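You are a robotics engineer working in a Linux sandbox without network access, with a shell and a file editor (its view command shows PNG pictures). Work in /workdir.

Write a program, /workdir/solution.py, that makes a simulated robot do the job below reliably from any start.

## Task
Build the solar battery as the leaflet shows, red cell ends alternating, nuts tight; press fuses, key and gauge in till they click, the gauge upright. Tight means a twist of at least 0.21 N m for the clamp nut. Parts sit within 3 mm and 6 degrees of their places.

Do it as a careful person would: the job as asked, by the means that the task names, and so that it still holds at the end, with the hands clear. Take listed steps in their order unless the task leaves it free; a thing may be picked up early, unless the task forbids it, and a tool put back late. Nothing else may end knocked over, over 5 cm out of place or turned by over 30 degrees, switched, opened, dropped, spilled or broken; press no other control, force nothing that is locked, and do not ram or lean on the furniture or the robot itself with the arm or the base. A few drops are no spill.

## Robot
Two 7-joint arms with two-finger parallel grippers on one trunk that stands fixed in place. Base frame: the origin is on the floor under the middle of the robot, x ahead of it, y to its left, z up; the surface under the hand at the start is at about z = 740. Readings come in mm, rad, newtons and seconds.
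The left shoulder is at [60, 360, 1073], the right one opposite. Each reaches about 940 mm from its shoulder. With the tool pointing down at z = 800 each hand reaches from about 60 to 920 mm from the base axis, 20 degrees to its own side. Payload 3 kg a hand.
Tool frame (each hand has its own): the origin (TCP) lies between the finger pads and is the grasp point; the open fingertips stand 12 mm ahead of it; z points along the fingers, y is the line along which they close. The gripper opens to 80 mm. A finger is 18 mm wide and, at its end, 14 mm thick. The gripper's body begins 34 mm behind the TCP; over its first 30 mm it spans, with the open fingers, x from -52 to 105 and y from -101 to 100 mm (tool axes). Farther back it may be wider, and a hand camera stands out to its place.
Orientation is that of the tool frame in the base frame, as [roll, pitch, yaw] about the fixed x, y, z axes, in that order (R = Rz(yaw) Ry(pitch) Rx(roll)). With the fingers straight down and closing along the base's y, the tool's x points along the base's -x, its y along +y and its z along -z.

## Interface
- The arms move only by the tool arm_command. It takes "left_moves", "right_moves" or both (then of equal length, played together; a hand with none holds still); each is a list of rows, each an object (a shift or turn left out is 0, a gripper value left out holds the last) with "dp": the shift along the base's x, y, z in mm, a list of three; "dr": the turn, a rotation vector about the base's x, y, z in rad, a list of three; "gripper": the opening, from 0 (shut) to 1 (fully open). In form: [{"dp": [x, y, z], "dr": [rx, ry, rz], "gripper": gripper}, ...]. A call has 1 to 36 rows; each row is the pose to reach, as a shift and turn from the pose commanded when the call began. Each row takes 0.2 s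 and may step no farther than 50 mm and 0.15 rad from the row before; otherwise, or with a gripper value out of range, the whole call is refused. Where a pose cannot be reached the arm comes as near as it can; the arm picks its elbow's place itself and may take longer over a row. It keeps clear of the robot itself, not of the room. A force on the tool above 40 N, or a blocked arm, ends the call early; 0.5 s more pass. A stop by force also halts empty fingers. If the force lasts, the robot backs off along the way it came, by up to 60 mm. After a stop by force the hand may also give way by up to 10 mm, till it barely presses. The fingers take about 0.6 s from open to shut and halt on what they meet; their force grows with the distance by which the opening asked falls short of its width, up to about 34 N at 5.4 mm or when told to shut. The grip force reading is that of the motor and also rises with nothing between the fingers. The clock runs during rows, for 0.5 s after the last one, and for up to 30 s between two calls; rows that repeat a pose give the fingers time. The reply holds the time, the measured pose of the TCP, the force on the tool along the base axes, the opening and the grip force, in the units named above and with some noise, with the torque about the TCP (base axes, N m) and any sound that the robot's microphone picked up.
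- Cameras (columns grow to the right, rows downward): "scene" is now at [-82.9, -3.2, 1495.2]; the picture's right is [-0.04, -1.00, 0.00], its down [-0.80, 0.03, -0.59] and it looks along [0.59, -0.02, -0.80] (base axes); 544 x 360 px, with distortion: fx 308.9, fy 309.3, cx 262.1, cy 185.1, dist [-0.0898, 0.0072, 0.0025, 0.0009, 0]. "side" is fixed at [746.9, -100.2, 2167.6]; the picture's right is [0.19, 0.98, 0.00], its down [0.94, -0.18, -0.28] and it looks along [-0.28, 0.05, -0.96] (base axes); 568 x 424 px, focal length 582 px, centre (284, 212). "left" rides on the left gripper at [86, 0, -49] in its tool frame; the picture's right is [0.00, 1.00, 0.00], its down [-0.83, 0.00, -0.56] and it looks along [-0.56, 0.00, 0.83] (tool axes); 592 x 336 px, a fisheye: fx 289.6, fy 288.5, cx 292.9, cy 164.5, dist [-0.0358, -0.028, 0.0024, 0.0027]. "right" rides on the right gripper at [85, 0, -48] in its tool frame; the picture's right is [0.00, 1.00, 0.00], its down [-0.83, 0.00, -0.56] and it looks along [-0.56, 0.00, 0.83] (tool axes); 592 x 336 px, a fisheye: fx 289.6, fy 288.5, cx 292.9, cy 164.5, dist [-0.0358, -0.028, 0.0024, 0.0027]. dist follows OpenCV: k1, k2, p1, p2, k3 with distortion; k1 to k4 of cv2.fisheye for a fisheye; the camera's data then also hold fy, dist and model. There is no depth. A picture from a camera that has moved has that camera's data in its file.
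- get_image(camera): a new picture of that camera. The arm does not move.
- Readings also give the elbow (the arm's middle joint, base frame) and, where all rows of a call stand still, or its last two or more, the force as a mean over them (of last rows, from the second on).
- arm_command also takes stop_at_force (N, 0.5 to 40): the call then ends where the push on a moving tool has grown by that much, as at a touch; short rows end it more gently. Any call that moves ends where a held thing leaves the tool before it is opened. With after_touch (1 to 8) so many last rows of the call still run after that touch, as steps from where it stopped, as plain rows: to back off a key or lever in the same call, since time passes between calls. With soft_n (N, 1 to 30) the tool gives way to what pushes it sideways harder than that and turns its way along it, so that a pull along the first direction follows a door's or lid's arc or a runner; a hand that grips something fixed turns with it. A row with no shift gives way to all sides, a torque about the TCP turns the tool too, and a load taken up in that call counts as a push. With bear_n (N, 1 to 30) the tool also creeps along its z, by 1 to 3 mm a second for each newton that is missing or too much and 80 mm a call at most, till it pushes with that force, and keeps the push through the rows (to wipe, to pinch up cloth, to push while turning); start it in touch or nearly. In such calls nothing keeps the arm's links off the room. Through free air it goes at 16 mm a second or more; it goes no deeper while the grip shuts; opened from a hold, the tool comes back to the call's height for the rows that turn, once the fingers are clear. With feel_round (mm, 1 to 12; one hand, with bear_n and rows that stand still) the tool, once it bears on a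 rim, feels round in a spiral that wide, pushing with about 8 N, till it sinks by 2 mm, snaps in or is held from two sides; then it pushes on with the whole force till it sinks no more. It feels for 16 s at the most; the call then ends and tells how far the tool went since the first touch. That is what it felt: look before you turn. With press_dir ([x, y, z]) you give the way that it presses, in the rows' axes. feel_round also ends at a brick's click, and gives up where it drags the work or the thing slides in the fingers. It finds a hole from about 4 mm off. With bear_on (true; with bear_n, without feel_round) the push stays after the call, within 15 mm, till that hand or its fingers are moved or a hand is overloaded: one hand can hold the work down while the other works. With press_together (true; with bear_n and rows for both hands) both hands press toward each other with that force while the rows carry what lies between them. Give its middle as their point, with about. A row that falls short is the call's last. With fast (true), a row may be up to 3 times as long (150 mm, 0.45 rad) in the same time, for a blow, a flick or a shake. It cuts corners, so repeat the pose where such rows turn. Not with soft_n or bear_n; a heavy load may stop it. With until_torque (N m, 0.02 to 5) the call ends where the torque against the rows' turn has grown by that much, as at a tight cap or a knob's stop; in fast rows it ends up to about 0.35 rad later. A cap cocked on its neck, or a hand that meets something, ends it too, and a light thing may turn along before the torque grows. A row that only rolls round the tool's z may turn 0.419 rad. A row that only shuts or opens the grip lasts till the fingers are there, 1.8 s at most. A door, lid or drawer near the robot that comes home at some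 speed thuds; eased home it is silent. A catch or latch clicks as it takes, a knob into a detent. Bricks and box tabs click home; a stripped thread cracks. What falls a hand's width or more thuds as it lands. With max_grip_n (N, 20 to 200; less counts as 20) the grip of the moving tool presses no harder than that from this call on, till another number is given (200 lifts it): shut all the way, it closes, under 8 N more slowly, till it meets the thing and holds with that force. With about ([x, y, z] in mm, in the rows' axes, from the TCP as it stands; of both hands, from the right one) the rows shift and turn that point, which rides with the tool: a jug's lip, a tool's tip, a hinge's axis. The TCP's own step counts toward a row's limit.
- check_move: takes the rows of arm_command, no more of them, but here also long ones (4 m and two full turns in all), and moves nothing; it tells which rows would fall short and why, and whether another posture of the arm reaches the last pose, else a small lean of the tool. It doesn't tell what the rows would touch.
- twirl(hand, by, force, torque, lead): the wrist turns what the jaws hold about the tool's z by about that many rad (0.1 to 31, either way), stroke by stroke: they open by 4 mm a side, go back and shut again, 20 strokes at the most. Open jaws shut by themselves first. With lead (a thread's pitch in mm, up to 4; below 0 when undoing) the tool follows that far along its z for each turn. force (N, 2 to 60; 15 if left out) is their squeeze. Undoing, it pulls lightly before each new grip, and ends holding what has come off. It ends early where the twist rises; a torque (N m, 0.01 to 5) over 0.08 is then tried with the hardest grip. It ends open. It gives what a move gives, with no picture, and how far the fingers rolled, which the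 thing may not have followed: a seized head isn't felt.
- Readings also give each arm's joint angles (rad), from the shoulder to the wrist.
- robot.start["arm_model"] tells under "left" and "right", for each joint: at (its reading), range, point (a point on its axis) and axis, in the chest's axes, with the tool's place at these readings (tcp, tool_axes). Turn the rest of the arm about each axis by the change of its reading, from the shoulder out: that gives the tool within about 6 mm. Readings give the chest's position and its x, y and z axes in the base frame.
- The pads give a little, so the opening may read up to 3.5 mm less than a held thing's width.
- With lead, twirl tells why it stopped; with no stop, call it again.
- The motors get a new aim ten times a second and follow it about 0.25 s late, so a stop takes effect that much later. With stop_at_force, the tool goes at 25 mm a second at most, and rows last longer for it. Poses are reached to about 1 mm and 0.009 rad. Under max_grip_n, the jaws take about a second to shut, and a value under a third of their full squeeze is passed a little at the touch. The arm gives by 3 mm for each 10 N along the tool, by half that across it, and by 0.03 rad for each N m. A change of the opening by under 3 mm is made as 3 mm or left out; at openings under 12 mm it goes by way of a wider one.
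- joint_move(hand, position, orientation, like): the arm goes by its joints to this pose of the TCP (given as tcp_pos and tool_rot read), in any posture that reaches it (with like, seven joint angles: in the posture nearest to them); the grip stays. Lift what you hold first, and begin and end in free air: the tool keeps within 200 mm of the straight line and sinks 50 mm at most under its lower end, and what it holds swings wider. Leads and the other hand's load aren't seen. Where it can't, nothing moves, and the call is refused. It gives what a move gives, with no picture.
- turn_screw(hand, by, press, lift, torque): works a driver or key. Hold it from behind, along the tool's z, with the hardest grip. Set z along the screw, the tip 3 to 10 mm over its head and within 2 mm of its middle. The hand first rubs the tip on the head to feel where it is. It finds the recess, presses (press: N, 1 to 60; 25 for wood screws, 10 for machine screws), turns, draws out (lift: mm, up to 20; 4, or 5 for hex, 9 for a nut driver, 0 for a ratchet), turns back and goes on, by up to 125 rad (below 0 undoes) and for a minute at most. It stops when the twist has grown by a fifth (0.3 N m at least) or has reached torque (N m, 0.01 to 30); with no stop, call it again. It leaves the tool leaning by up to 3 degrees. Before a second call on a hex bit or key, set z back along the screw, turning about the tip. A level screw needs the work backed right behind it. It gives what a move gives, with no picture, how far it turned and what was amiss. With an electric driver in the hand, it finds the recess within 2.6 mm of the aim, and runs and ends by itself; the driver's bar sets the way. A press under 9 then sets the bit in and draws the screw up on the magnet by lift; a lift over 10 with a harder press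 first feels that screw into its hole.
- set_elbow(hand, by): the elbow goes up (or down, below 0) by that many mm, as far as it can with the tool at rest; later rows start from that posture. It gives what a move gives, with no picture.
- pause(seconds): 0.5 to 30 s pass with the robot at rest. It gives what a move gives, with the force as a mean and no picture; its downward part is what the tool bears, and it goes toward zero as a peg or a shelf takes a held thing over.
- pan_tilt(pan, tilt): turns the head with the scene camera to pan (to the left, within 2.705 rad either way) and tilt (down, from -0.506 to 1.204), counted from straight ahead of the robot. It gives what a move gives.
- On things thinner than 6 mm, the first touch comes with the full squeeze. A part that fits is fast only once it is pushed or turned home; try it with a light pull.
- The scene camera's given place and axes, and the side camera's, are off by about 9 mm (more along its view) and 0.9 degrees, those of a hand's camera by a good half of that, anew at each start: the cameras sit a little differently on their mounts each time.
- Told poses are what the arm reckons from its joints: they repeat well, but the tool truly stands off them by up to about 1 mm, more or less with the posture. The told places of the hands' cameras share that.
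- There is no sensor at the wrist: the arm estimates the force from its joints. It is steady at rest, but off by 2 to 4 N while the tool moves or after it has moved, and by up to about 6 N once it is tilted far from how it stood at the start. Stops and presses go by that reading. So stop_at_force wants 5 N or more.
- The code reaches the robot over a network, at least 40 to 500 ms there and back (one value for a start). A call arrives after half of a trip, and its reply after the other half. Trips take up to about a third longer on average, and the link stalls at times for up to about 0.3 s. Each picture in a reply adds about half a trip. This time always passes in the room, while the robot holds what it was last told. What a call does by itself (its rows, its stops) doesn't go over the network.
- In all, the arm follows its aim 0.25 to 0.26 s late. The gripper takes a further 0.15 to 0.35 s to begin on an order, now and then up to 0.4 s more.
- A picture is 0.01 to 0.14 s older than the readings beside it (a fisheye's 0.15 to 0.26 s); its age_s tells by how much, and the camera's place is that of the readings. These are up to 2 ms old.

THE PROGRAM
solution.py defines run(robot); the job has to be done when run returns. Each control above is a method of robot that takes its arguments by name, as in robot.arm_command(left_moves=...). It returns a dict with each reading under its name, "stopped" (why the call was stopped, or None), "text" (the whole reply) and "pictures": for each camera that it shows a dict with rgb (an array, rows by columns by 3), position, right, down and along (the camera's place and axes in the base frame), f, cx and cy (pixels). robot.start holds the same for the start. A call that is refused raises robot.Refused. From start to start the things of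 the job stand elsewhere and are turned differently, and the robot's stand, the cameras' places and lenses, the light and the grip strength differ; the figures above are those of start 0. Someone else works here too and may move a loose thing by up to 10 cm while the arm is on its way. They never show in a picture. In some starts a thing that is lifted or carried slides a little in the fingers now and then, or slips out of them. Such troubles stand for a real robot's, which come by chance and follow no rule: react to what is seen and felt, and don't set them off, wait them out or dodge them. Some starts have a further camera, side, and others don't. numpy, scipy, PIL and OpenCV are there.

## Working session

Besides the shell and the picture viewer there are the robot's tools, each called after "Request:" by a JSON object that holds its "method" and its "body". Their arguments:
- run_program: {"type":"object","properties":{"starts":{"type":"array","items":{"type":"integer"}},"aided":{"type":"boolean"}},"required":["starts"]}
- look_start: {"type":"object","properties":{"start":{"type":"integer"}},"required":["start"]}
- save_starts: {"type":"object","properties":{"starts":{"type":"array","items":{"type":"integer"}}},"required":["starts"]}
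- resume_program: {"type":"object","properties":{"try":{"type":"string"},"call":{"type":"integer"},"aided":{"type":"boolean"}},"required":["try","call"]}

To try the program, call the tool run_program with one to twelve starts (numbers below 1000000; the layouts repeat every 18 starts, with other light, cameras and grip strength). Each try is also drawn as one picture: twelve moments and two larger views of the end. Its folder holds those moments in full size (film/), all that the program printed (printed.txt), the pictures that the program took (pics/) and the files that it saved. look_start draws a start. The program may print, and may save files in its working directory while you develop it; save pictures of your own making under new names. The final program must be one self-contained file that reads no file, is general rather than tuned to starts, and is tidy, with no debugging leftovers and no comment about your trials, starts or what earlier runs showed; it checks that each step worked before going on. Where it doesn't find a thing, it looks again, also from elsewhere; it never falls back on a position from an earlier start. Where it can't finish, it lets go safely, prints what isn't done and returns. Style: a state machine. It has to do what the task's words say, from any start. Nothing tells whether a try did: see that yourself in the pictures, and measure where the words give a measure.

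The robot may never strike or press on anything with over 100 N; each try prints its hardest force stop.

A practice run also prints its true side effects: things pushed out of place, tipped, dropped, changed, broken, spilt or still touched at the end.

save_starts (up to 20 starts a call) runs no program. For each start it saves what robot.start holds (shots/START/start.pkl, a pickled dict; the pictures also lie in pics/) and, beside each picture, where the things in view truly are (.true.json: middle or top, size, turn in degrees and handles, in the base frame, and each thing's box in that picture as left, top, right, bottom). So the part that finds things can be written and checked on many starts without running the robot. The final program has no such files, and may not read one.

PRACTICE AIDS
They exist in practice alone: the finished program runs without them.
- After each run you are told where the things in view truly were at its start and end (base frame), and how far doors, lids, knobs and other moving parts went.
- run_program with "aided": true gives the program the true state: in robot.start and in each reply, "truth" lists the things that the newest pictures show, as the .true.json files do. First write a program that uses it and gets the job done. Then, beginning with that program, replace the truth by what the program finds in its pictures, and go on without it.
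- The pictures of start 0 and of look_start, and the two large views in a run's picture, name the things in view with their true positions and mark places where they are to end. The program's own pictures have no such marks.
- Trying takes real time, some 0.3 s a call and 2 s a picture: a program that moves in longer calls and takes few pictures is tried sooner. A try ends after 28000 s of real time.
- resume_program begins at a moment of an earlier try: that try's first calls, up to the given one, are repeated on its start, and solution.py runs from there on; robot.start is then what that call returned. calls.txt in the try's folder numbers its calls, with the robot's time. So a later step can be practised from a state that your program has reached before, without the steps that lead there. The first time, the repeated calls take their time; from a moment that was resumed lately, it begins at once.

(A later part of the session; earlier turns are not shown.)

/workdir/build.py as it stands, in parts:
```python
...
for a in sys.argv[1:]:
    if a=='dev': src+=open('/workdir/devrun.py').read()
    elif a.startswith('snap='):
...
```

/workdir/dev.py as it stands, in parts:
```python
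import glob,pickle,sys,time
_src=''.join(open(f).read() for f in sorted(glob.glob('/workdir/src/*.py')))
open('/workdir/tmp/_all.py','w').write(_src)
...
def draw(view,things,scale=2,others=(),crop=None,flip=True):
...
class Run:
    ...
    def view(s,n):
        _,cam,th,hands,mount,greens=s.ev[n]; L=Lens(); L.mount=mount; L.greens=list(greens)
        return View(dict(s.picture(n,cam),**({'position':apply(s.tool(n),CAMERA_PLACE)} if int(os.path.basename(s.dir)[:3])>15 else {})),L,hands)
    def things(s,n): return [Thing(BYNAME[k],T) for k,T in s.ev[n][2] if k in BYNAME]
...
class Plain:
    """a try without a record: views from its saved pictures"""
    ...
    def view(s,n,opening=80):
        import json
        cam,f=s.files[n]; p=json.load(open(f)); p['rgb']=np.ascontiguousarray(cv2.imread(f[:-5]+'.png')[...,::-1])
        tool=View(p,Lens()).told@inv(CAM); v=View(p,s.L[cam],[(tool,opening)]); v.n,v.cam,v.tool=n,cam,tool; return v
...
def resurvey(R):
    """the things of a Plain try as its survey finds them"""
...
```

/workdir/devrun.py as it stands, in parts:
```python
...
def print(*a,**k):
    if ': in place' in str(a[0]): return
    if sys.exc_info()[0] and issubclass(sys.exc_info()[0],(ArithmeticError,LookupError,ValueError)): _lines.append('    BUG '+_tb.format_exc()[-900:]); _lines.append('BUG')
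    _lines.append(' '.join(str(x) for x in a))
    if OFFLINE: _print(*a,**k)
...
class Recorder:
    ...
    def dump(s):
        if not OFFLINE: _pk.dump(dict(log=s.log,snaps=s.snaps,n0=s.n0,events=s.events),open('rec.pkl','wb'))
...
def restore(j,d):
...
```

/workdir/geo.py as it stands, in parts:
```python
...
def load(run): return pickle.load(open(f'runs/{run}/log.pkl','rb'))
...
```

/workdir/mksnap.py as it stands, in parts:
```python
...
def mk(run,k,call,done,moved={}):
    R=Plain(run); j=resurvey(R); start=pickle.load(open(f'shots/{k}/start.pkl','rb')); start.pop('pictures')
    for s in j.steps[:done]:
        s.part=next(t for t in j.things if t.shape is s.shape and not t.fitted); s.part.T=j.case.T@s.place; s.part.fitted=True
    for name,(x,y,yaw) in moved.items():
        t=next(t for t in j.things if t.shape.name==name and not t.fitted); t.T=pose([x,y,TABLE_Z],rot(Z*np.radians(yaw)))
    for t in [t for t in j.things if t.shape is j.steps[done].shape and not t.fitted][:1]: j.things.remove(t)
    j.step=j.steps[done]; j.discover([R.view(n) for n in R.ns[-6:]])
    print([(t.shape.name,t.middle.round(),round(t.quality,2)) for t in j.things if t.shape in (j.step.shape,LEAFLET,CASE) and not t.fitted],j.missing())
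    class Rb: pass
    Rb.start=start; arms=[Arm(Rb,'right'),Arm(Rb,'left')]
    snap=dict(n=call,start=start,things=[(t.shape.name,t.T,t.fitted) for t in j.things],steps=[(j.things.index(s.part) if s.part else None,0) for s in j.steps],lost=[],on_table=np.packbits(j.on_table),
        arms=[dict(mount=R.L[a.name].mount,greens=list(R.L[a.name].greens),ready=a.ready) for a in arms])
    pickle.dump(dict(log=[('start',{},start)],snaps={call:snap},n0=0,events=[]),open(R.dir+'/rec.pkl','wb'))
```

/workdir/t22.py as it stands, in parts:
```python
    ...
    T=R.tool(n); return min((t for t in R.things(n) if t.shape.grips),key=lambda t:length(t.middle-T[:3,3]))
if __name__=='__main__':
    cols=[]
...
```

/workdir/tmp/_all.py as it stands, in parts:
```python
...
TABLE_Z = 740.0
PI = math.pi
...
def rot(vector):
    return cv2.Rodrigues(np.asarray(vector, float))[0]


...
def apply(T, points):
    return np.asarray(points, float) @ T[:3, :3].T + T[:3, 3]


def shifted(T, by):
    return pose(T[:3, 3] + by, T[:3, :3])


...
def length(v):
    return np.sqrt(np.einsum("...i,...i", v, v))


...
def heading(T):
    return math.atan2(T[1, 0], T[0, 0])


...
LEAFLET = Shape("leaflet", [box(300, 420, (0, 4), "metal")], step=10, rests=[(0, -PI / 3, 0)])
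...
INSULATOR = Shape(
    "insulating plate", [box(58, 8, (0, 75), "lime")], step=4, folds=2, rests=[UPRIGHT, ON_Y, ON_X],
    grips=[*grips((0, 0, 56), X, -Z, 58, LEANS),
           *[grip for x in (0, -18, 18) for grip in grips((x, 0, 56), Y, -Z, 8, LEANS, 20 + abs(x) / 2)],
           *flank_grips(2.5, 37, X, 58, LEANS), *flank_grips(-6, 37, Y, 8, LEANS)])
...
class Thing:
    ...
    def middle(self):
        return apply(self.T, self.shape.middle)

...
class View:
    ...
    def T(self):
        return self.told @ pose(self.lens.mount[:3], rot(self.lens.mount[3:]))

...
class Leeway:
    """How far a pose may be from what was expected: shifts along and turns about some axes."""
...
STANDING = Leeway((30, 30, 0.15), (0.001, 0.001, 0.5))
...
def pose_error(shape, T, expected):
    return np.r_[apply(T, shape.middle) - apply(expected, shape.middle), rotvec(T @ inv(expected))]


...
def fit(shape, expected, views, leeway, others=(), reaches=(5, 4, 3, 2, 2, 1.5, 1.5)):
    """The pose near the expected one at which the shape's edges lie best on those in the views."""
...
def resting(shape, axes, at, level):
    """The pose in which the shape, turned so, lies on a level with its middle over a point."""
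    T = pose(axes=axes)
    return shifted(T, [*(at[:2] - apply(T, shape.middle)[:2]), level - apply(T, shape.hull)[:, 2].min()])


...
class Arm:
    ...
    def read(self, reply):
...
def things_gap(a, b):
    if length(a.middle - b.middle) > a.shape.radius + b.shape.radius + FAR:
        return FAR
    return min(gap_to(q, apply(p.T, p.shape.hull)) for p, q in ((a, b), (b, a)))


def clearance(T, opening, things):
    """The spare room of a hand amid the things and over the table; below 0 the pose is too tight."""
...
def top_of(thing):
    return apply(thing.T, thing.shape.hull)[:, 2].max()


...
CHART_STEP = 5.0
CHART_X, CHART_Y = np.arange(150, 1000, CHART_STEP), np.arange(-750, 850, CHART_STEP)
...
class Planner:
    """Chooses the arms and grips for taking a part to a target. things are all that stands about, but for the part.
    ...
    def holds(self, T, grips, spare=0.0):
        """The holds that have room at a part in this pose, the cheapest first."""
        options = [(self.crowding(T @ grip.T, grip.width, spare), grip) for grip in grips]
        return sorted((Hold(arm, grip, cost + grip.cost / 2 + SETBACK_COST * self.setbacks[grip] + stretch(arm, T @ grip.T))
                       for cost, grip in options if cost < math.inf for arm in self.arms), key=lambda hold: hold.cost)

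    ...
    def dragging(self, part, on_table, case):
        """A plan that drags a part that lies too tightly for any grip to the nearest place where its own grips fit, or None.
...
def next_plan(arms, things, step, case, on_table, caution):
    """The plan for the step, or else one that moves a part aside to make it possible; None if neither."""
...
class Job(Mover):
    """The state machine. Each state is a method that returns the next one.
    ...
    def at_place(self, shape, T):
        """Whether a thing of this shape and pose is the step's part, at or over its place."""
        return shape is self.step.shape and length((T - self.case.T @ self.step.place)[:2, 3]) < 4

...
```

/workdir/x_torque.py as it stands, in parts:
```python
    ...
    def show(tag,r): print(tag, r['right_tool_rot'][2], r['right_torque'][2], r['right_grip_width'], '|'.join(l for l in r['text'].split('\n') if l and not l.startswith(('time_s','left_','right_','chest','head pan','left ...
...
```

View /workdir/tmp/a.png

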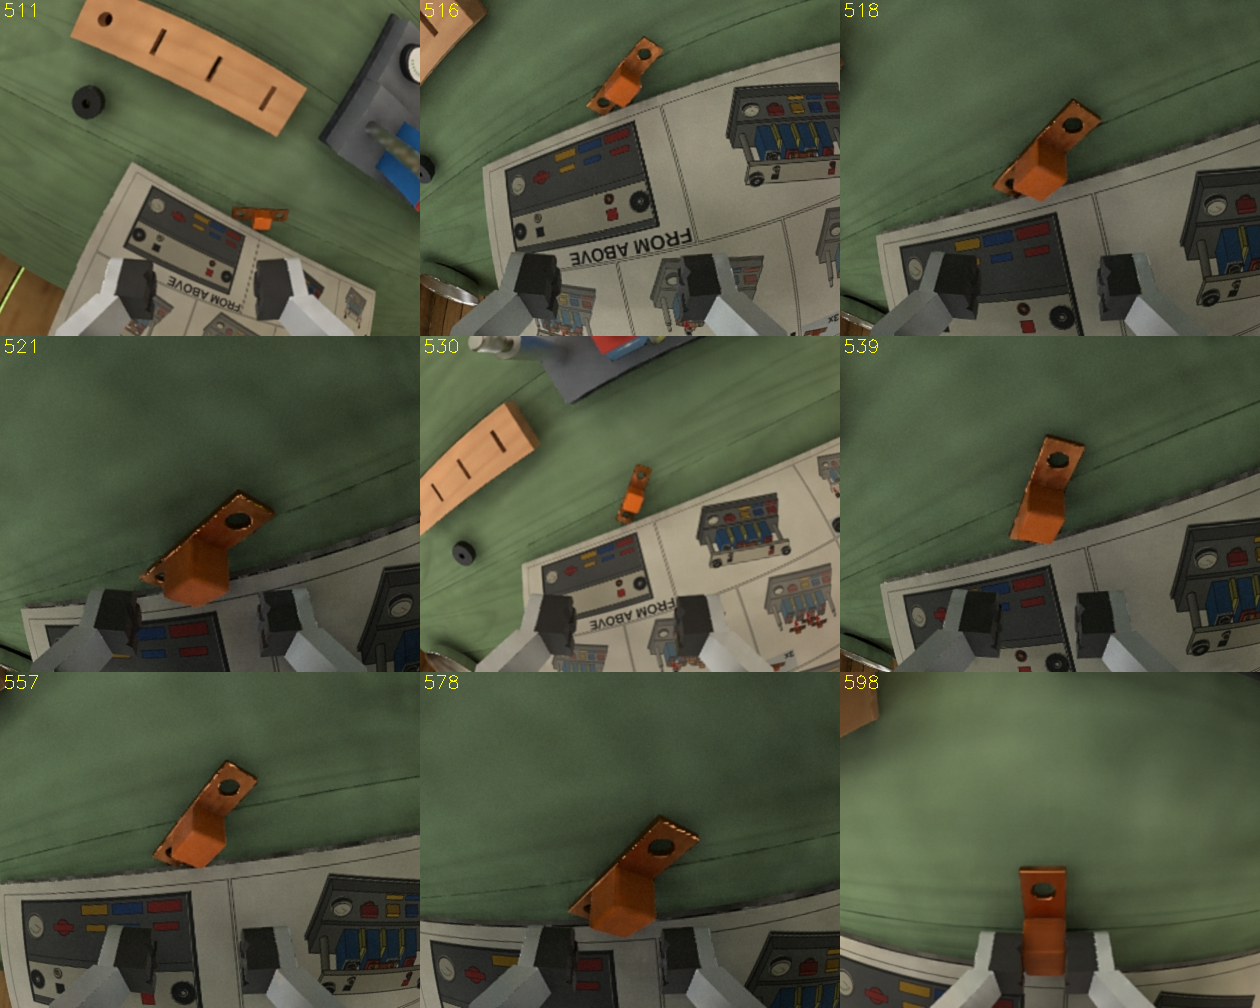

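```bash
cd /workdir; cat rehearse.py; cat mksnap.py; sed -n 1,200p devrun.py | grep -n "def \|snap" | head -30; ls runs/*/rec.pkl | sed 's/runs\///; s/\/rec.pkl//' | tr '\n' ' ' | tail -c 900
```

```text
"""job_at(RUN, snap_call, call): the Job as it was (things from the snapshot, arms from the log)"""
import sys,types,pickle,glob,os
os.system('cd /workdir; cp solution.py tmp/_keep.py; python3 build.py dev; cp solution.py tmp/_devsol.py; cp tmp/_keep.py solution.py')
mod=types.ModuleType('solution'); sys.modules['solution']=mod; G=mod.__dict__
exec(compile(open('/workdir/tmp/_devsol.py').read(),'/workdir/tmp/_devsol.py','exec'),G); G['OFFLINE']=True; globals().update({k:v for k,v in G.items() if not k.startswith('__')})
def job_at(run,snap,call=None):
    d=pickle.load(open(glob.glob(f'/workdir/runs/{run}*/rec.pkl')[0],'rb')); s=d['snaps'][snap]
    class Rb: start=s['start']; Refused=KeyError; n=snap; snaps={}; events=[]
    j=Job(Rb); restore(j,s); j.log=d['log']; j.n0=d['n0']
    if call: state_at(j,call)
    return j
def state_at(j,call):
    r=[r for _,_,r in j.log[:call+1-j.n0] if 'left_tcp_pos' in r][-1]
    for a in j.arms: a.read(r)
def todo(j): return [s for s in j.steps if not s.part]
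"""snapshot for a try without a record: mk(RUN, start, call, done steps, moved={name:(x,y,yaw)})"""
from dev import *
import dev; dev.note=lambda *a:None
def mk(run,k,call,done,moved={}):
    R=Plain(run); j=resurvey(R); start=pickle.load(open(f'shots/{k}/start.pkl','rb')); start.pop('pictures')
    for s in j.steps[:done]:
        s.part=next(t for t in j.things if t.shape is s.shape and not t.fitted); s.part.T=j.case.T@s.place; s.part.fitted=True
    for name,(x,y,yaw) in moved.items():
        t=next(t for t in j.things if t.shape.name==name and not t.fitted); t.T=pose([x,y,TABLE_Z],rot(Z*np.radians(yaw)))
    for t in [t for t in j.things if t.shape is j.steps[done].shape and not t.fitted][:1]: j.things.remove(t)
    j.step=j.steps[done]; j.discover([R.view(n) for n in R.ns[-6:]])
    print([(t.shape.name,t.middle.round(),round(t.quality,2)) for t in j.things if t.shape in (j.step.shape,LEAFLET,CASE) and not t.fitted],j.missing())
    class Rb: pass
    Rb.start=start; arms=[Arm(Rb,'right'),Arm(Rb,'left')]
    snap=dict(n=call,start=start,things=[(t.shape.name,t.T,t.fitted) for t in j.things],steps=[(j.things.index(s.part) if s.part else None,0) for s in j.steps],lost=[],on_table=np.packbits(j.on_table),
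        arms=[dict(mount=R.L[a.name].mount,greens=list(R.L[a.name].greens),ready=a.ready) for a in arms])
    pickle.dump(dict(log=[('start',{},start)],snaps={call:snap},n0=0,events=[]),open(R.dir+'/rec.pkl','wb'))
8:def print(*a,**k):
13:def note(*a): print('   ',*[round(x,2) if isinstance(x,float) else x for x in a])
15:    def __init__(s,robot,start=None,n=0):
16:        s._r=robot; s.start=dict(start or {},**robot.start); s.Refused=robot.Refused; s.n=s.n0=n; s.log=[('start',{},s.strip(s.start))]; s.snaps={}; s.events=[]
17:    def strip(s,r): return {k:({c:{a:b for a,b in p.items() if a!='rgb'} for c,p in v.items()} if k=='pictures' else v) for k,v in r.items()}
18:    def __getattr__(s,name):
21:        def call(**kw):
30:    def dump(s):
31:        if not OFFLINE: _pk.dump(dict(log=s.log,snaps=s.snaps,n0=s.n0,events=s.events),open('rec.pkl','wb'))
32:def snapshot(j):
37:def restore(j,d):
46:def _wrap(name):
48:    def g(j):
50:            j.robot.snaps[j.robot.n]=snapshot(j)
60:def _dev_look(j,arm):
66:def _dev_sight(j,part,leeway,*a):
73:def _dev_disc(j,views):
79:def run(robot):
015_start19 015_start24 015_start7 015_start9 016_start20 016_start21 016_start22 016_start23 016_start26 016_start29 016_start31 016_start32 016_start33 016_start34 016_start35 016_start36 017_start37 017_start38 017_start41 017_start42 017_start43 017_start44 017_start45 017_start46 017_start48 017_start49 017_start50 017_start53 018_start54 018_start55 018_start56 018_start57 018_start58 018_start59 018_start60 018_start61 018_start62 018_start63 018_start64 018_start65 019_start65 020_start56 021_start57 022_start56 023_start66 023_start67 023_start68 023_start69 023_start70 023_start71 023_start72 023_start73 023_start74 023_start75 023_start76 023_start77 025_start79 025_start80 025_start83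 025_start85 025_start87 025_start89 025_start90 025_start91 025_start92 025_start93 025_start94 025_start95 026_start92 027_start92 028_start92 029_start92 030_start101 032_start101 033_start87 
```

```bash
cd /workdir && cat src/f_room.py | sed -n 1,70p; grep -n "def resting" -A8 src/*.py | cut -d- -f3- | head -12; grep -n "^def grips" -A16 src/b_models.py | cut -c1-150
```

```text
# ---------------------------------------------------------------- room to move

FAR = 20.0


def gap_to(thing, points, margins=0.0):
    """How far the points stay from a thing beyond their margins, up to FAR."""
    local, shape = apply(inv(thing.T), points), thing.shape
    margins = np.broadcast_to(margins, len(points))
    near = np.all(np.abs(local - shape.middle) < shape.high - shape.middle + FAR + margins[:, None], 1)
    return (shape.distance(local[near]) - margins[near]).min(initial=FAR) if near.any() else FAR


def things_gap(a, b):
    if length(a.middle - b.middle) > a.shape.radius + b.shape.radius + FAR:
        return FAR
    return min(gap_to(q, apply(p.T, p.shape.hull)) for p, q in ((a, b), (b, a)))


def clearance(T, opening, things):
    """The spare room of a hand amid the things and over the table; below 0 the pose is too tight."""
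    points = hand_points(T, opening)
    low, high = points.min(0) - FAR, points.max(0) + FAR
    least = min(FAR, (points[:, 2] - TABLE_Z - HAND_MARGINS).min() + 6) if low[2] + FAR > TABLE_Z + 0.5 else -FAR
    for thing in things:
        middle, radius = thing.middle, thing.shape.radius
        if least > -8 and np.all((middle + radius > low) & (middle - radius < high)):
            under = points[:, 2] < middle[2] + radius + FAR
            least = min(least, gap_to(thing, points[under], HAND_MARGINS[under]))
    return least


def hands_clearance(A, opening_a, B, opening_b):
    """The spare room between two hands."""
    points, least = hand_points(A, opening_a), FAR
    for hull in HAND:
        local = apply(inv(hull.placed(B, opening_b)), points)
        near = length(local - hull.middle) < hull.radius + FAR
        least = (hull.distance(local[near]) - np.maximum(HAND_MARGINS[near], hull.margin)).min(initial=least)
    return least


def wrist_clearance(arm, joints, things):
    """The spare room of an arm's wrist and forearm."""
    points = arm.wrist(joints)
    return min([points[:, 2].min() - TABLE_Z - WRIST_RADIUS] + [gap_to(thing, points, WRIST_RADIUS) for thing in things])


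def top_of(thing):
    return apply(thing.T, thing.shape.hull)[:, 2].max()


def foot_of(thing):
    return apply(thing.T, thing.shape.hull)[:, 2].min()


def level_at(points, things):
    """The height of whatever is under each of the points."""
    level = np.full(np.shape(points)[:-1], TABLE_Z)
    for thing in things:
        start, way = apply(inv(thing.T), np.multiply(points, [1, 1, 0]) + 2000 * Z), -thing.T[2, :3]
        for solid in thing.shape.solids:
            enter, leave = solid.span(start, way)
            level = np.maximum(level, np.where(leave > enter, 2000 - enter, TABLE_Z))
    return level
src/d_vision.py:339:def resting(shape, axes, at, level):
    """The pose in which the shape, turned so, lies on a level with its middle over a point."""
    T = pose(axes=axes)
    return shifted(T, [*(at[:2] - apply(T, shape.middle)[:2]), level - apply(T, shape.hull)[:, 2].min()])


def placements(shape, rest, at, level, views, others, radius, turns):
    """The shape in one of its rests at each turn about the vertical, shifted to where its colours fit best.

137:def grips(tips, closing, approach, width, leans=(), cost=0.0, turns=2):
138-    """The fingers come along approach till their tips reach a point, at each of the turns about that line and
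139-    leaning either way about the line along which they close."""
140-    found = []
141-    for k, lean in itertools.product(range(turns), (0, *leans, *-np.array(leans))):
142-        y = rot(approach * 2 * PI * k / turns) @ closing
143-        z = rot(y * lean) @ approach
144-        pad = np.array(tips) - approach * (9 * math.cos(lean) + 8.5 * abs(math.sin(lean)))
145-        found.append(Grip(pose(pad - 3 * z, np.array([np.cross(y, z), y, z]).T), width, cost + 6 * abs(lean),
146-                          DOWN @ [np.cross(y, approach), y, approach]))
147-    return found
148-
149-
150-def flank_grips(depth, z, closing, width, leans, cost=0.0):
151-    """The fingers come from either side at a height, till their tips are that deep past the part's axis."""
152-    across = np.cross(closing, Z)
153-    return [grip for way in (across, -across) for grip in grips(way * depth + Z * z, closing, way, width, leans, cost)]
```

```bash
cd /workdir && export OMP_NUM_THREADS=1 OPENBLAS_NUM_THREADS=1 && sed -n 32,45p devrun.py | cut -c1-260 && cat > fuzz.py <<'E'
"""fuzz.py SEED SECONDS [moved|fallen]: random disturbance of the next part at snapshots; ideal execution of the plans. rows -> tmp/fuzz_SEED.pkl; fuzz.case(run,snap,T) rebuilds one"""
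import sys,types,pickle,glob,time
mod=types.ModuleType('solution'); sys.modules['solution']=mod; G=mod.__dict__
src=''.join(open(f).read() for f in sorted(glob.glob('/workdir/src/*.py')))+open('/workdir/devrun.py').read()
exec(compile(src,'devsol','exec'),G); G['OFFLINE']=True; globals().update({k:v for k,v in G.items() if not k.startswith('__')})
RUNS=[f'023_start{k}' for k in range(66,78)]+['025_start79','025_start80','025_start83','018_start60','018_start63','018_start64']
_c={}
def snaps(run):
    if run not in _c: _c[run]=pickle.load(open(f'/workdir/runs/{run}/rec.pkl','rb'))['snaps']
    return _c[run]
def job(run,n):
    s=snaps(run)[n]
    class Rb: start=s['start']; Refused=KeyError; n=0; snaps={}; events=[]
    j=Job(Rb); restore(j,s); j.step=next((s for s in j.steps if not s.part),None); return j
def case(run,n,i,T):
    j=job(run,n); j.step.troubles=0; j.things[i].T=T; return j
def plan_of(j,caution=0): return next_plan(j.arms,j.things,j.step,j.case,j.on_table,caution)
def chain(j,show=None):
    out=[]
    for _ in range(7):
        p=plan_of(j)
        if not p: return out+['NONE']
        g=p.holds[0].grip; other='*' if p.part.shape is not j.step.shape else ''
        if show: show(p)
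        if j.at_place(p.part.shape,p.target): return out+['fit']
        out.append(other+('drag' if p.dragged else 'rough' if g.rough else 'own')); p.part.T=p.target
    return out+['LOOP']
def on(j,t):
    c=np.rint((apply(t.T,t.shape.hull)[:,:2]-[CHART_X[0],CHART_Y[0]])/CHART_STEP).T
    return ndimage.map_coordinates(j.on_table.reshape(len(CHART_X),-1),c,order=0).mean()>0.9
if __name__=='__main__':
    seed,secs,kind=int(sys.argv[1]),float(sys.argv[2]),sys.argv[3]; rng=np.random.default_rng(seed); t0=time.time(); rows=[]
    while time.time()-t0<secs:
        run=RUNS[rng.integers(len(RUNS))]; n=int(rng.choice(list(snaps(run)))); j=job(run,n)
        if not j.step or j.lost or j.step.troubles: continue
        c=[i for i,t in enumerate(j.things) if t.shape is j.step.shape and not t.fitted]
        if not c or (kind=='moved' and j.step.shape is INSULATOR): continue
        i=int(rng.choice(c)); t=j.things[i]; a=rng.uniform(0,2*PI); d=rng.uniform(30,100) if kind=='moved' else rng.uniform(0,70 if j.step.shape is not INSULATOR else 130)
        at=t.middle+d*np.array([np.cos(a),np.sin(a),0])
        axes=rot(Z*rng.uniform(-0.5,0.5))@t.T[:3,:3] if kind=='moved' else rot(Z*rng.uniform(-PI,PI))@t.shape.rests[rng.integers(len(t.shape.rests))]
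        t.T=T=resting(t.shape,axes,at,TABLE_Z)
        gap=min(things_gap(t,o) for o in j.things if o is not t)
        if gap<1 or not on(j,t): continue
        j.things=[o for k,o in enumerate(j.things) if k==i or k not in c or o.shape is not t.shape] if False else j.things
        for k in c:
            if k!=i: j.things[k].fitted=True
        t1=time.process_time()
        try: r=chain(j)
        except Exception as e: r=['EXC '+repr(e)[:60]]
        rows.append((run,n,i,T,t.shape.name,r,time.process_time()-t1,gap)); pickle.dump(rows,open(f'tmp/fuzz_{seed}.pkl','wb'))
E
cat > fuzzsum.py <<'E'
import sys,pickle,numpy as np
from collections import Counter
rows=sum((pickle.load(open(f'/workdir/tmp/fuzz_{s}.pkl','rb')) for s in sys.argv[1:]),[])
print(len(rows),Counter(' '.join(r[5]) for r in rows).most_common()); print('cpu max',max(r[6] for r in rows).__round__())
print('rough:',Counter(r[4] for r in rows if any('rough' in x for x in r[5])))
for k,r in enumerate(rows):
    if r[5][-1]!='fit': print(k,r[0],r[1],r[4],r[3][:3,3].round(),'up',r[3][2,:3].round(1),' '.join(r[5]),'gap',round(r[7]),'cpu',round(r[6]))
E
(timeout 570 python3 fuzz.py 1 500 moved > tmp/f1.txt 2>&1 & timeout 570 python3 fuzz.py 2 500 fallen > tmp/f2.txt 2>&1; wait); tail -3 tmp/f1.txt tmp/f2.txt; python3 fuzzsum.py 1; python3 fuzzsum.py 2
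```

```text
def snapshot(j):
    ix=lambda t:None if t is None or t not in j.things else j.things.index(t)
    return dict(n=j.robot.n,start={k:v for k,v in j.robot.start.items() if k!='pictures'},things=[(t.shape.name,t.T.copy(),t.fitted) for t in j.things],
      steps=[(ix(s.part),s.troubles) for s in j.steps],lost=[(t.shape.name,t.T.copy()) for t in j.lost],on_table=np.packbits(j.on_table),
      arms=[dict(mount=a.lens.mount,greens=list(a.lens.greens),ready=a.ready,T=a.T,joints=a.joints,opening=a.opening) for a in j.arms])
def restore(j,d):
    by={s.name:s for s in _ALL}
    j.things=[Thing(by[n],T,f) for n,T,f in d['things']]; j.case=j.things[0]; j.on_table=np.unpackbits(d['on_table'])[:len(CHART_X)*len(CHART_Y)]>0
    j.lost=[Thing(by[n],T) for n,T in d.get('lost',())]
    for s,(i,t) in zip(j.steps,d['steps']): s.part=None if i is None else j.things[i]; s.troubles=t
    for a,e in zip(j.arms,d['arms']):
        a.lens.mount=e['mount']; a.lens.greens=list(e['greens'])
        for k in ('ready','T','joints','opening'):
            if k in e: setattr(a,k,e[k])
610 [('fit', 486), ('own fit', 83), ('rough fit', 32), ('*own fit', 3), ('*own rough fit', 3), ('*own own fit', 2), ('own own fit', 1)]
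cpu max 6
rough: Counter({'nut': 8, 'red fuse': 8, 'yellow fuse': 7, 'link': 4, 'key': 3, 'pressure plate': 2, 'cell': 2, 'blue fuse': 1})
57 [('fit', 29), ('own fit', 13), ('rough fit', 8), ('rough rough rough rough rough rough rough LOOP', 3), ('own own fit', 2), ('rough own fit', 1), ('rough own own fit', 1)]
cpu max 135
rough: Counter({'nut': 3, 'blue fuse': 3, 'yellow fuse': 2, 'cell': 2, 'link': 2, 'red terminal': 1})
6 023_start76 126 yellow fuse [719. 281. 754.] up [0. 1. 0.] rough rough rough rough rough rough rough LOOP gap 20 cpu 125
21 023_start68 107 blue fuse [ 483. -196.  754.] up [0. 1. 0.] rough rough rough rough rough rough rough LOOP gap 20 cpu 125
25 023_start77 81 blue fuse [ 415. -249.  754.] up [0. 1. 0.] rough rough rough rough rough rough rough LOOP gap 11 cpu 135tail: option used in invalid context -- 3
```

```bash
cd /workdir && sed -n 154,290p src/b_models.py | cut -c1-150
```

```text
class Shape:
    """A rigid thing, upright as in the leaflet, with its origin under its middle.

    marks are flat patches and holes on faces that look up. rests are the turns in which it can lie, the usual one
    first. folds is the number of turns about z that leave it alike, 0 for a round thing.
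    """

    def __init__(self, name, solids, marks=(), step=2.5, folds=1, rests=((0, 0, 0),), grips=()):
        self.name, self.solids, self.marks, self.step = name, solids, marks, step
        self.folds, self.rests, self.grips = folds, [rot(r) for r in rests], grips
        self.low, self.high = np.min([s.low for s in solids], 0), np.max([s.high for s in solids], 0)
        self.middle, self.radius = (self.low + self.high) / 2, length(self.high - self.low) / 2
        self.colour = max(solids, key=lambda s: np.prod(s.half)).colour
        self.wires = [(s.colour, np.vstack([p for p, _, _ in s.faces(12, fenced)])) for s in (*solids, *marks)]
        self.hull = np.vstack([p for s in solids for p, _, _ in s.faces(max(4, step), fenced)])
        self.hull = self.hull[self.distance(self.hull) > -0.1]

        edges = [np.vstack(c) for c in zip(*(e for s in (*solids, *marks) for e in s.edges(step)))]
        bare = self.distance(edges[0] + 0.3 * (edges[2] + edges[3])) > 0.1
        self.edge, self.tangent, self.face_a, self.face_b = (c[bare] for c in edges)

        skin = []
        for solid in (*solids, *marks):
            for points, normals, area in solid.faces(1.2 * step):
                keep = self.distance(points + 0.3 * normals) > 0.1
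                for mark in marks[marks.index(solid) + 1:] if solid in marks else marks:
                    keep &= mark.distance(points) > 0.05
                if solid.colour and keep.any():
                    n = keep.sum()
                    skin.append((points[keep], normals[keep], np.full(n, area), np.full(n, COLOURS.index(solid.colour))))
        self.skin, self.normal, self.area, self.paint = (np.concatenate(c) for c in zip(*skin))

    def distance(self, points):
        return np.min([s.distance(points) for s in self.solids], 0)

    def hides(self, points, eye):
        """Which points (in the shape's frame) it hides from the eye."""
        way, hidden = eye - points, np.zeros(len(points), bool)
        for solid in self.solids:
            enter, leave = solid.span(points, way)
            hidden |= (leave > np.maximum(enter, 0)) & (enter < 1)
        return hidden

    def contours(self, eye):
        """The points on edges and outlines that the eye sees, and their tangents, in the shape's frame."""
        look = unit(eye - self.edge)
        a, b = np.sum(look * self.face_a, 1), np.sum(look * self.face_b, 1)
        facing = np.maximum(a, b) > 0.12
        points, tangents = [self.edge[facing]], [self.tangent[facing]]
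        lifted = [(self.edge + 0.3 * (self.face_a + self.face_b))[facing]]
        for solid in self.solids:
            if isinstance(solid, Cylinder):
                for line, along, out in solid.outline(eye, self.step):
                    points.append(line)
                    tangents.append(along)
                    lifted.append(line + 0.3 * out)
        seen = ~self.hides(np.vstack(lifted), eye)
        return np.vstack(points)[seen], np.vstack(tangents)[seen]


# ---------------------------------------------------------------- the things of the job

COLOURS = ["table", "red", "orange", "yellow", "lime", "blue", "wood", "black", "grey", "white", "brass", "metal"]

DECK, FLOOR, SHOULDER, ROD_TOP = 32.0, 8.0, 135.0, 162.0
SOCKET_X = -80.0
FUSE_Y = {"red": 98.0, "blue": 52.0, "yellow": 6.0}
KEY_Y, GAUGE_Y = -46.0, -100.0
POCKET_Y, SLOT_Y, ROD_Y = (66.0, 22.0, -22.0, -66.0), (44.0, 0.0, -44.0), (110.0, -110.0)
POST_X, WASHER_TOP, PITCH = 15.0, 107.0, 1.25
RACK_FLOOR, RACK_Y = 5.0, (45.0, 0.0, -45.0)

CASE = Shape("case", [
    Box((-113, -37), (-125, 125), (5, DECK), "grey"), Box((-37, 37), (-125, 125), (5, 40), "grey"),
    Box((-116, 40), (-128, 128), (0, 5)),
    *[Cylinder(14, (40, SHOULDER), at=(0, y)) for y in ROD_Y],
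    *[Cylinder(8, (SHOULDER, ROD_TOP), at=(0, y)) for y in ROD_Y]], [
    *[patch(53.6, 28.6, 40, "black", (0, y)) for y in POCKET_Y],
    *[patch(59.4, 9.4, 40, "black", (0, y)) for y in SLOT_Y],
    *[patch(4, 23, DECK, "black", (SOCKET_X, y)) for y in FUSE_Y.values()],
    *[patch(13, 40, DECK, colour, (SOCKET_X - 23, y)) for colour, y in FUSE_Y.items()],
    spot(12.8, DECK, "black", (SOCKET_X, KEY_Y)), spot(30.8, DECK, "black", (SOCKET_X, GAUGE_Y))], step=5)
BLOCK = Shape("wooden block", [box(50, 200, (0, 22), "wood")], step=5, folds=2)
RACK = Shape("rack", [box(80, 140, (0, 20), "wood")], step=5, folds=2)
FULL_RACK = Shape(
    "full rack", [*RACK.solids, *[box(58, 8, (20, RACK_FLOOR + 75), "lime", (0, y)) for y in RACK_Y]], step=5, folds=2)
LEAFLET = Shape("leaflet", [box(300, 420, (0, 4), "metal")], step=10, rests=[(0, -PI / 3, 0)])

LEANS = (0.15, 0.3, 0.45)
UPRIGHT, UPSIDE_DOWN, ON_X, ON_Y = np.array([(0, 0, 0), (PI, 0, 0), (0, PI / 2, 0), (PI / 2, 0, 0)])
FUSES = {colour: Shape(
    colour + " fuse", [box(8.8, 28.8, (12.5, 34), colour), *[box(1, 8.2, (0, 12.5), "metal", (0, y)) for y in (-7, 7)]],
    step=2, folds=2, rests=[ON_X, UPRIGHT, UPSIDE_DOWN, ON_Y],
    grips=[*grips((0, 0, 18), X, -Z, 9, LEANS), *grips((0, 0, 23), Y, -Z, 29, LEANS, 6), *grips((0, 0, 28), X, Z, 9, LEANS),
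           *[grip for z, cost in ((12, 1.5), (15, 0.7), (18, 0), (24, 0.5)) for grip in flank_grips(3, z, Y, 29, LEANS, cost)]])
    for colour in FUSE_Y}
KEY = Shape(
    "key", [box(8.6, 32.8, (20, 37.5), "red"), Cylinder(22, (15.5, 19), "red"), Cylinder(12, (0, 15.5), "red")],
    step=2, folds=2, rests=[(0, 1.89, 0), UPRIGHT, UPSIDE_DOWN, ON_Y],
    grips=[*grips((0, 0, 22.5), X, -Z, 9, LEANS), *grips((0, 0, 14), X, Z, 12, LEANS), *flank_grips(6, 2, X, 12, LEANS, 3),
           *[grip for z, depth, cost in ((21, 7.5, 1), (24, 6.5, 0.5), (27, 5.5, 0), (24, 4, 2))
             for grip in flank_grips(depth, z, Y, 34, (0.15, 0.32, 0.5), cost)]])
GAUGE = Shape(
    "gauge", [Cylinder(37.8, (14.3, 25), "black"), Cylinder(27.6, (0, 14.3), "black"), Cylinder(32.2, (25, 26.5), "white")],
    folds=0, rests=[UPRIGHT, UPSIDE_DOWN, ON_X],
    grips=[*grips((0, 0, 16.5), Y, -Z, 38, LEANS[:2], turns=16), *grips((0, 0, 11), Y, Z, 28, LEANS[:2], turns=4),
           *flank_grips(9, 1, Y, 28, LEANS[:2]), *flank_grips(9, 24, Y, 38, LEANS)])
INSULATOR = Shape(
    "insulating plate", [box(58, 8, (0, 75), "lime")], step=4, folds=2, rests=[UPRIGHT, ON_Y, ON_X],
    grips=[*grips((0, 0, 56), X, -Z, 58, LEANS),
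           *[grip for x in (0, -18, 18) for grip in grips((x, 0, 56), Y, -Z, 8, LEANS, 20 + abs(x) / 2)],
           *flank_grips(2.5, 37, X, 58, LEANS), *flank_grips(-6, 37, Y, 8, LEANS)])
CELL_TOP = [box(26, 27, (102, 105), "red", (-13, 0)), box(26, 27, (102, 105), "black", (13, 0)),
            *[Cylinder(14, (105, WASHER_TOP), "metal", (x, 0)) for x in (-POST_X, POST_X)],
            *[Cylinder(6, (WASHER_TOP, 117), "metal", (x, 0)) for x in (-POST_X, POST_X)]]
CELL_HEAD = Shape("cell's head", [box(52, 27, (0, 102)), *CELL_TOP], step=1.5)
CELL = Shape(
    "cell", [box(52, 27, (0, 102), "blue"), *CELL_TOP], step=3.5, rests=[UPRIGHT, ON_Y, -ON_Y, ON_X, -ON_X],
    grips=[*grips((0, 0, 84), X, -Z, 52, LEANS),
           *[grip for x in (0, -12, 12) for grip in grips((x, 0, 86), Y, -Z, 27, LEANS, 1 + abs(x) / 3)],
           *flank_grips(9, 52, X, 52, LEANS), *flank_grips(3, 52, Y, 27, LEANS)])
LINK = Shape(
    "link", [box(14.8, 17.8, (3, 18.5), "orange"), box(14.6, 61.5, (0, 3), "orange")],
    [spot(8.2, 3, None, (0, y)) for y in (-22, 22)], step=2, folds=2, rests=[UPRIGHT, ON_X, UPSIDE_DOWN],
    grips=[*grips((0, 0, 5), X, -Z, 15, LEANS), *grips((0, 0, 6.5), Y, -Z, 18, LEANS, 3), *grips((0, 0, 7), Y, Z, 61.5, LEANS),
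           *flank_grips(6, 1.5, Y, 61.5, LEANS), *flank_grips(6, 15.5, Y, 18, LEANS[:2])])
TERMINALS = {colour: Shape(
    colour + " terminal", [Cylinder(17.4, (0, 20), colour), Cylinder(12, (20, 36.5), colour), Cylinder(8, (36.5, 42), "brass")],
    step=2, folds=0, rests=[UPRIGHT, ON_X],
    grips=[*grips((0, 0, 23), Y, -Z, 12, LEANS[:2], turns=12), *flank_grips(7.5, 8, Y, 18, LEANS)])
    for colour in ("red", "black")}
PRESSURE_PLATE = Shape(
    "pressure plate", [box(54, 248, (0, 12), "white")],
    [*[spot(9.6, 12, None, (0, y)) for y in ROD_Y], *[spot(15, 12, None, (-POST_X, y)) for y in (66, -66)],
     patch(16, 16, 12, "red", (8, 66)), patch(16, 16, 12, "black", (8, -66))], step=4,
```

```bash
cd /workdir && export OMP_NUM_THREADS=1 OPENBLAS_NUM_THREADS=1 && cat > t60.py <<'E'
from fuzz import *
rows=pickle.load(open('tmp/fuzz_1.pkl','rb')); part=int(sys.argv[1])
for k,r in enumerate(rows):
    if not any('rough' in x for x in r[5]) or k%2!=part: continue
    j=case(*r[:4]); t=j.things[r[2]]
    for o in j.things:
        if o.shape is t.shape and o is not t: o.fitted=True
    p=plan_of(j); g=p.holds[0].grip
    if not g.rough: continue
    T=t.T@g.T; tips=apply(T,Z*12); ax=t.T[:3,:3].T; ax=ax[np.abs(ax[:,2])<0.7]; mis=np.degrees(np.arccos(np.abs(ax@T[:3,1]).max()))
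    pl=Planner(j.arms,[o for o in j.things if o is not t],j.step.setbacks); t0=time.process_time(); d=pl.dragging(t,j.on_table,j.case)
    near=min((o for o in j.things if o is not t),key=lambda o:(things_gap(t,o),length(o.middle-t.middle)-o.shape.radius))
    print(k,t.shape.name,t.middle[:2].round().astype(int),near.shape.name[:7],round(r[7]),f'w{g.width:.0f} depth {top_of(t)-tips[2]:.0f} mis {mis:.0f} lean {np.arccos(-T[2,2]):.1f} room {clearance(T,g.width+5,pl.things):.0f}','| drag',d and round(length((d.target-t.T)[:3,3])),f'{time.process_time()-t0:.0f}s',flush=True)
E
(timeout 550 python3 t60.py 0 > tmp/f1.txt 2>&1 & timeout 550 python3 t60.py 1 > tmp/f2.txt 2>&1; wait); cat tmp/f1.txt tmp/f2.txt
```

```text
10 nut [ 675 -257] leaflet 3 w30 depth 14 mis 13 lean 0.2 room 3 | drag 60 11s
14 nut [ 324 -285] nut 20 w30 depth 12 mis 4 lean 0.4 room 6 | drag 30 31s
30 red fuse [ 421 -340] gauge 4 w41 depth 7 mis 36 lean 0.0 room 5 | drag 60 13s
40 red fuse [ 432 -327] nut 2 w35 depth 7 mis 3 lean 0.0 room 7 | drag 30 10s
90 link [ 318 -411] nut 2 w23 depth 9 mis 27 lean 0.4 room 4 | drag 30 3s
120 yellow fuse [ 803 -142] nut 11 w33 depth 6 mis 20 lean 0.2 room 6 | drag 60 24s
136 nut [ 336 -424] wooden  20 w30 depth 12 mis 5 lean 0.4 room 6 | drag 90 106s
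244 cell [915 426] leaflet 20 w57 depth 29 mis 41 lean 0.6 room 5 | drag None 1s
318 nut [ 342 -370] wooden  20 w30 depth 12 mis 6 lean 0.4 room 6 | drag 60 65s
/workdir/t60.py:13: RuntimeWarning: invalid value encountered in arccos
  print(k,t.shape.name,t.middle[:2].round().astype(int),near.shape.name[:7],round(r[7]),f'w{g.width:.0f} depth {top_of(t)-tips[2]:.0f} mis {mis:.0f} lean {np.arccos(-T[2,2]):.1f} room {clearance(T,g.width+5,pl.things):.0f}','| drag',d and round(length((d.target-t.T)[:3,3])),f'{time.process_time()-t0:.0f}s',flush=True)
416 red fuse [ 447 -153] case 11 w34 depth 7 mis 0 lean nan room 7 | drag 60 24s
428 link [ 277 -349] nut 20 w22 depth 12 mis 21 lean 0.6 room 6 | drag 30 3s
432 yellow fuse [ 499 -213] wooden  12 w40 depth 6 mis 18 lean 0.2 room 5 | drag 30 17s
452 pressure plate [353  49] rack 16 w70 depth 6 mis 27 lean 0.6 room 0 | drag 60 47s
454 nut [ 328 -416] wooden  20 w30 depth 11 mis 7 lean 0.6 room 6 | drag 90 101s
520 link [ 343 -293] nut 3 w25 depth 10 mis 21 lean 0.4 room 6 | drag 30 4s
25 yellow fuse [ 398 -187] key 6 w35 depth 6 mis 3 lean 0.2 room 6 | drag 30 33s
53 yellow fuse [543 260] cell 20 w40 depth 4 mis 35 lean 0.4 room 6 | drag 60 18s
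/workdir/t60.py:13: RuntimeWarning: invalid value encountered in arccos
  print(k,t.shape.name,t.middle[:2].round().astype(int),near.shape.name[:7],round(r[7]),f'w{g.width:.0f} depth {top_of(t)-tips[2]:.0f} mis {mis:.0f} lean {np.arccos(-T[2,2]):.1f} room {clearance(T,g.width+5,pl.things):.0f}','| drag',d and round(length((d.target-t.T)[:3,3])),f'{time.process_time()-t0:.0f}s',flush=True)
153 pressure plate [ 619 -278] nut 3 w63 depth 11 mis 20 lean nan room 4 | drag 30 21s
183 nut [ 278 -434] wooden  20 w30 depth 11 mis 7 lean 0.6 room 6 | drag 120 88s
185 nut [ 779 -264] leaflet 20 w30 depth 14 mis 37 lean 0.2 room 6 | drag 30 8s
201 red fuse [ 594 -195] wooden  11 w37 depth 7 mis 9 lean 0.0 room 7 | drag 30 32s
317 yellow fuse [ 425 -345] gauge 5 w36 depth 6 mis 4 lean 0.2 room 5 | drag 30 16s
417 key [ 424 -438] nut 5 w35 depth 19 mis 14 lean 0.2 room 6 | drag 30 21s
433 cell [265 412] rack 20 w39 depth 29 mis 28 lean 0.6 room 20 | drag None 1s
449 red fuse [ 514 -248] wooden  2 w36 depth 7 mis 7 lean 0.0 room 7 | drag 30 15s
517 key [ 285 -509] nut 20 w33 depth 17 mis 2 lean 0.4 room 6 | drag 60 29s
549 red fuse [485   3] case 11 w34 depth 7 mis 1 lean nan room 7 | drag 30 45s
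571 nut [ 347 -408] wooden  20 w30 depth 12 mis 25 lean 0.4 room 6 | drag 60 66s
```

Request:
{"method": "save_starts", "body": {"starts": [125]}}

```text
shots/125: start.pkl, pics/000_scene.true.json, pics/000_right.true.json, pics/000_left.true.json, pics/000_side.true.json
```

```bash
cd /workdir && grep -n "def find_leaflet" -A26 src/g_finder.py | cut -d- -f2- | cut -c1-150; grep -n "class Plain" -A22 dev.py | cut -c1-220; grep -n "^def draw" -A8 dev.py | cut -c1-200; sed -n 536,545p runs/035_start125/calls.txt; sed -n 556,562p runs/035_start125/calls.txt
```

```text
240:def find_leaflet(views, case):
    """The leaflet, which leans back behind the case."""
    T = resting(LEAFLET, LEAFLET.rests[0], apply(case.T, [245, 0, 0]), TABLE_Z)
    views = sorted(views, key=lambda view: -view.sees(apply(T, LEAFLET.skin[::9])).sum())[:8]
    for step in (20, 8):
        shifts = lattice([0], np.arange(-6, 7) * step, [0])
        T = shifted(T, shifts[colour_match(LEAFLET, T, views, [case], shifts)[0].argmax()])
        T = snapped(LEAFLET, T, views, [case], lattice(*[np.arange(-7, 8) * 3] * 2, [0]), np.arange(-4, 5) * step / 500)
    return judged(LEAFLET, fit(LEAFLET, T, views, STANDING, [case]), views, [case])


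def dial_ink(x, y):
    """How much red, green and blue the print takes from the gauge's dial: ticks, needle and lettering."""
    radius, bearing = np.hypot(x + 2.4, y), np.arctan2(y, x + 2.4)
    ticks = sum(ramp(radius * np.abs(bearing - tick), 1.8, 0) for tick in np.linspace(-PI / 3, PI / 3, 9))
    ticks, red = ticks * band(radius, 9.6, 11.2, 12.8, 14.4), bearing > 0.65
    black = (ramp(radius * np.abs(wrap(bearing - PI / 3)), 1.8, 0) * ramp(radius, 11, 9.4)
             + 0.5 * band(x, -10.3, -8.8, -7, -5.5) * ramp(np.abs(y), 7.6, 6.1))
    return black[..., None] + ticks[..., None] * np.where(red[..., None], [-0.5, 1.5, 1.5], [1.3, 0.2, 1.1])


def dial_upward(T, views, things):
    """The gauge's pose turned so that x points up its dial: to the middle of the scale, away from the lettering."""
    turns = np.radians(np.arange(360))
    bearing, radius = np.meshgrid(turns, np.arange(2, 14, 0.5), indexing="ij")
    face = np.stack([radius * np.cos(bearing), radius * np.sin(bearing), np.full(radius.shape, GAUGE.high[2])], -1)
    ink, score = np.fft.rfft(dial_ink(face[..., 0], face[..., 1]), axis=0).conj(), np.zeros(len(turns))
73:class Plain:
74-    """a try without a record: views from its saved pictures"""
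75-    def __init__(s,name):
76-        import json
77-        s.dir=glob.glob(f'/workdir/runs/{name}*')[0]; s.L={'left':Lens(),'right':Lens()}; s.files={}
78-        for f in glob.glob(s.dir+'/pics/*t.json'):
79-            n,cam=os.path.basename(f)[:-5].split('_')
80-            if cam in s.L and int(n): s.files[int(n)]=(cam,f)
81-        s.ns=sorted(s.files)
82-    def view(s,n,opening=80):
83-        import json
84-        cam,f=s.files[n]; p=json.load(open(f)); p['rgb']=np.ascontiguousarray(cv2.imread(f[:-5]+'.png')[...,::-1])
85-        tool=View(p,Lens()).told@inv(CAM); v=View(p,s.L[cam],[(tool,opening)]); v.n,v.cam,v.tool=n,cam,tool; return v
86-    def calibrate(s):
87-        first=next(k for k,n in enumerate(s.ns) if s.files[n][0]=='left')
88-        left=list(itertools.takewhile(lambda n:s.files[n][0]=='left',s.ns[first:first+10]))
89-        s.own={'right':[s.view(n) for n in s.ns[:first]],'left':[s.view(n) for n in left]}
90-        s.cases={c:calibrate_on_case(s.L[c],s.own[c][-7:]) for c in s.own}
91-        T=s.cases['left'].copy(); T[2,3]=TABLE_Z; s.views=s.own['right']+s.own['left']
92-        s.case=Thing(CASE,fit(CASE,T,s.views,STANDING,reaches=(3,2,1.5)))
93-def resurvey(R):
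94-    """the things of a Plain try as its survey finds them"""
95-    f=f'tmp/sv_{os.path.basename(R.dir)}.pkl'
7:def draw(view,things,scale=2,others=(),crop=None,flip=True):
8-    im=cv2.resize(np.clip(view.image,0,255).astype(np.uint8),None,fx=scale,fy=scale,interpolation=cv2.INTER_CUBIC)
9-    allp=[]
10-    for t in things:
11-        P=apply(t.T,t.shape.contours(apply(inv(t.T),view.eye))[0])
12-        P=P[view.sees(P+0.5*unit(view.eye-P),[o for o in list(things)+list(others) if o is not t])]
13-        uv=(view.project(P)+0.5)*scale-0.5; allp.append(uv)
14-        for u,v in uv: cv2.circle(im,(int(round(u*4)),int(round(v*4))),3,(255,0,255),-1,cv2.LINE_AA,2)
15-    if crop is not None:
536 1058.6 s arm_command
537 1059.0 s get_image
538 1060.6 s arm_command
539 1060.9 s get_image
540 1062.4 s arm_command
541 1065.0 s arm_command
542 1065.3 s get_image
543 1067.5 s arm_command
544 1067.8 s get_image
545 1070.0 s arm_command
556 1091.8 s get_image
557 1095.5 s arm_command
558 1095.8 s get_image
559 1097.4 s arm_command
560 1101.0 s arm_command
561 1101.2 s get_image
562 1104.4 s arm_command
```

```bash
cd /workdir && export OMP_NUM_THREADS=1 OPENBLAS_NUM_THREADS=1 && cat > t61.py <<'E'
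from mksnap import *
R=Plain('035_start125'); j=resurvey(R); leaf=next(t for t in j.things if t.shape is LEAFLET)
print('leaflet',leaf.T[:3,3].round(1),np.degrees(heading(leaf.T)).round(1),leaf.quality)
vs=[R.view(n) for n in (509,511,513,516,518,528,530,532,537,539,555,557)]
for lee in (STANDING,Leeway((8,8,8),(0.05,0.05,0.05))):
    T=fit(LEAFLET,leaf.T,vs,lee,[j.case],(8,6,4,3,2)); print(pose_error(LEAFLET,T,leaf.T).round(3), 'foot corner moves',(apply(T,[-150,-100,4])-apply(leaf.T,[-150,-100,4])).round(1))
ims=[draw(R.view(n),[leaf],1,flip=False) for n in (530,537,539,578)]
cv2.imwrite('tmp/a.png',np.vstack([np.hstack(ims[:2]),np.hstack(ims[2:])])[...,::-1])
for n,w in ((521,55),(539,35),(557,40),(578,40),(596,22)):
    T=R.view(n).tool
    print(n,T[:3,3].round(),T[:3,2].round(2),[round(clearance(shifted(T,-Z*d),w,[leaf]),1) for d in ((0,) if n in(521,578,596) else (0,10,20,30,40))])
E
python3 t61.py
```

```text
leaflet [766.3 -75.5 869.9] -5.6 0.8578205865006188
[ 0.32  0.28 -0.    0.    0.   -0.  ] foot corner moves [0.2 0.4 0. ]
[ 0.18 -0.27  1.43 -0.    0.01 -0.  ] foot corner moves [-1.1 -0.2  2.3]
521 [ 664. -133.  771.] [ 0.18 -0.1  -0.98] [np.float64(-0.1)]
539 [ 662. -126.  800.] [ 0.17 -0.1  -0.98] [20.0, np.float64(15.8), np.float64(10.8), np.float64(5.8), np.float64(0.8)]
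557 [ 666. -127.  804.] [ 0.19 -0.05 -0.98] [20.0, 20.0, np.float64(15.1), np.float64(10.1), np.float64(5.1)]
578 [ 666. -128.  772.] [ 0.2  -0.06 -0.98] [np.float64(8.6)]
596 [ 654. -130.  762.] [-0.01 -0.   -1.  ] [np.float64(2.2)]
```

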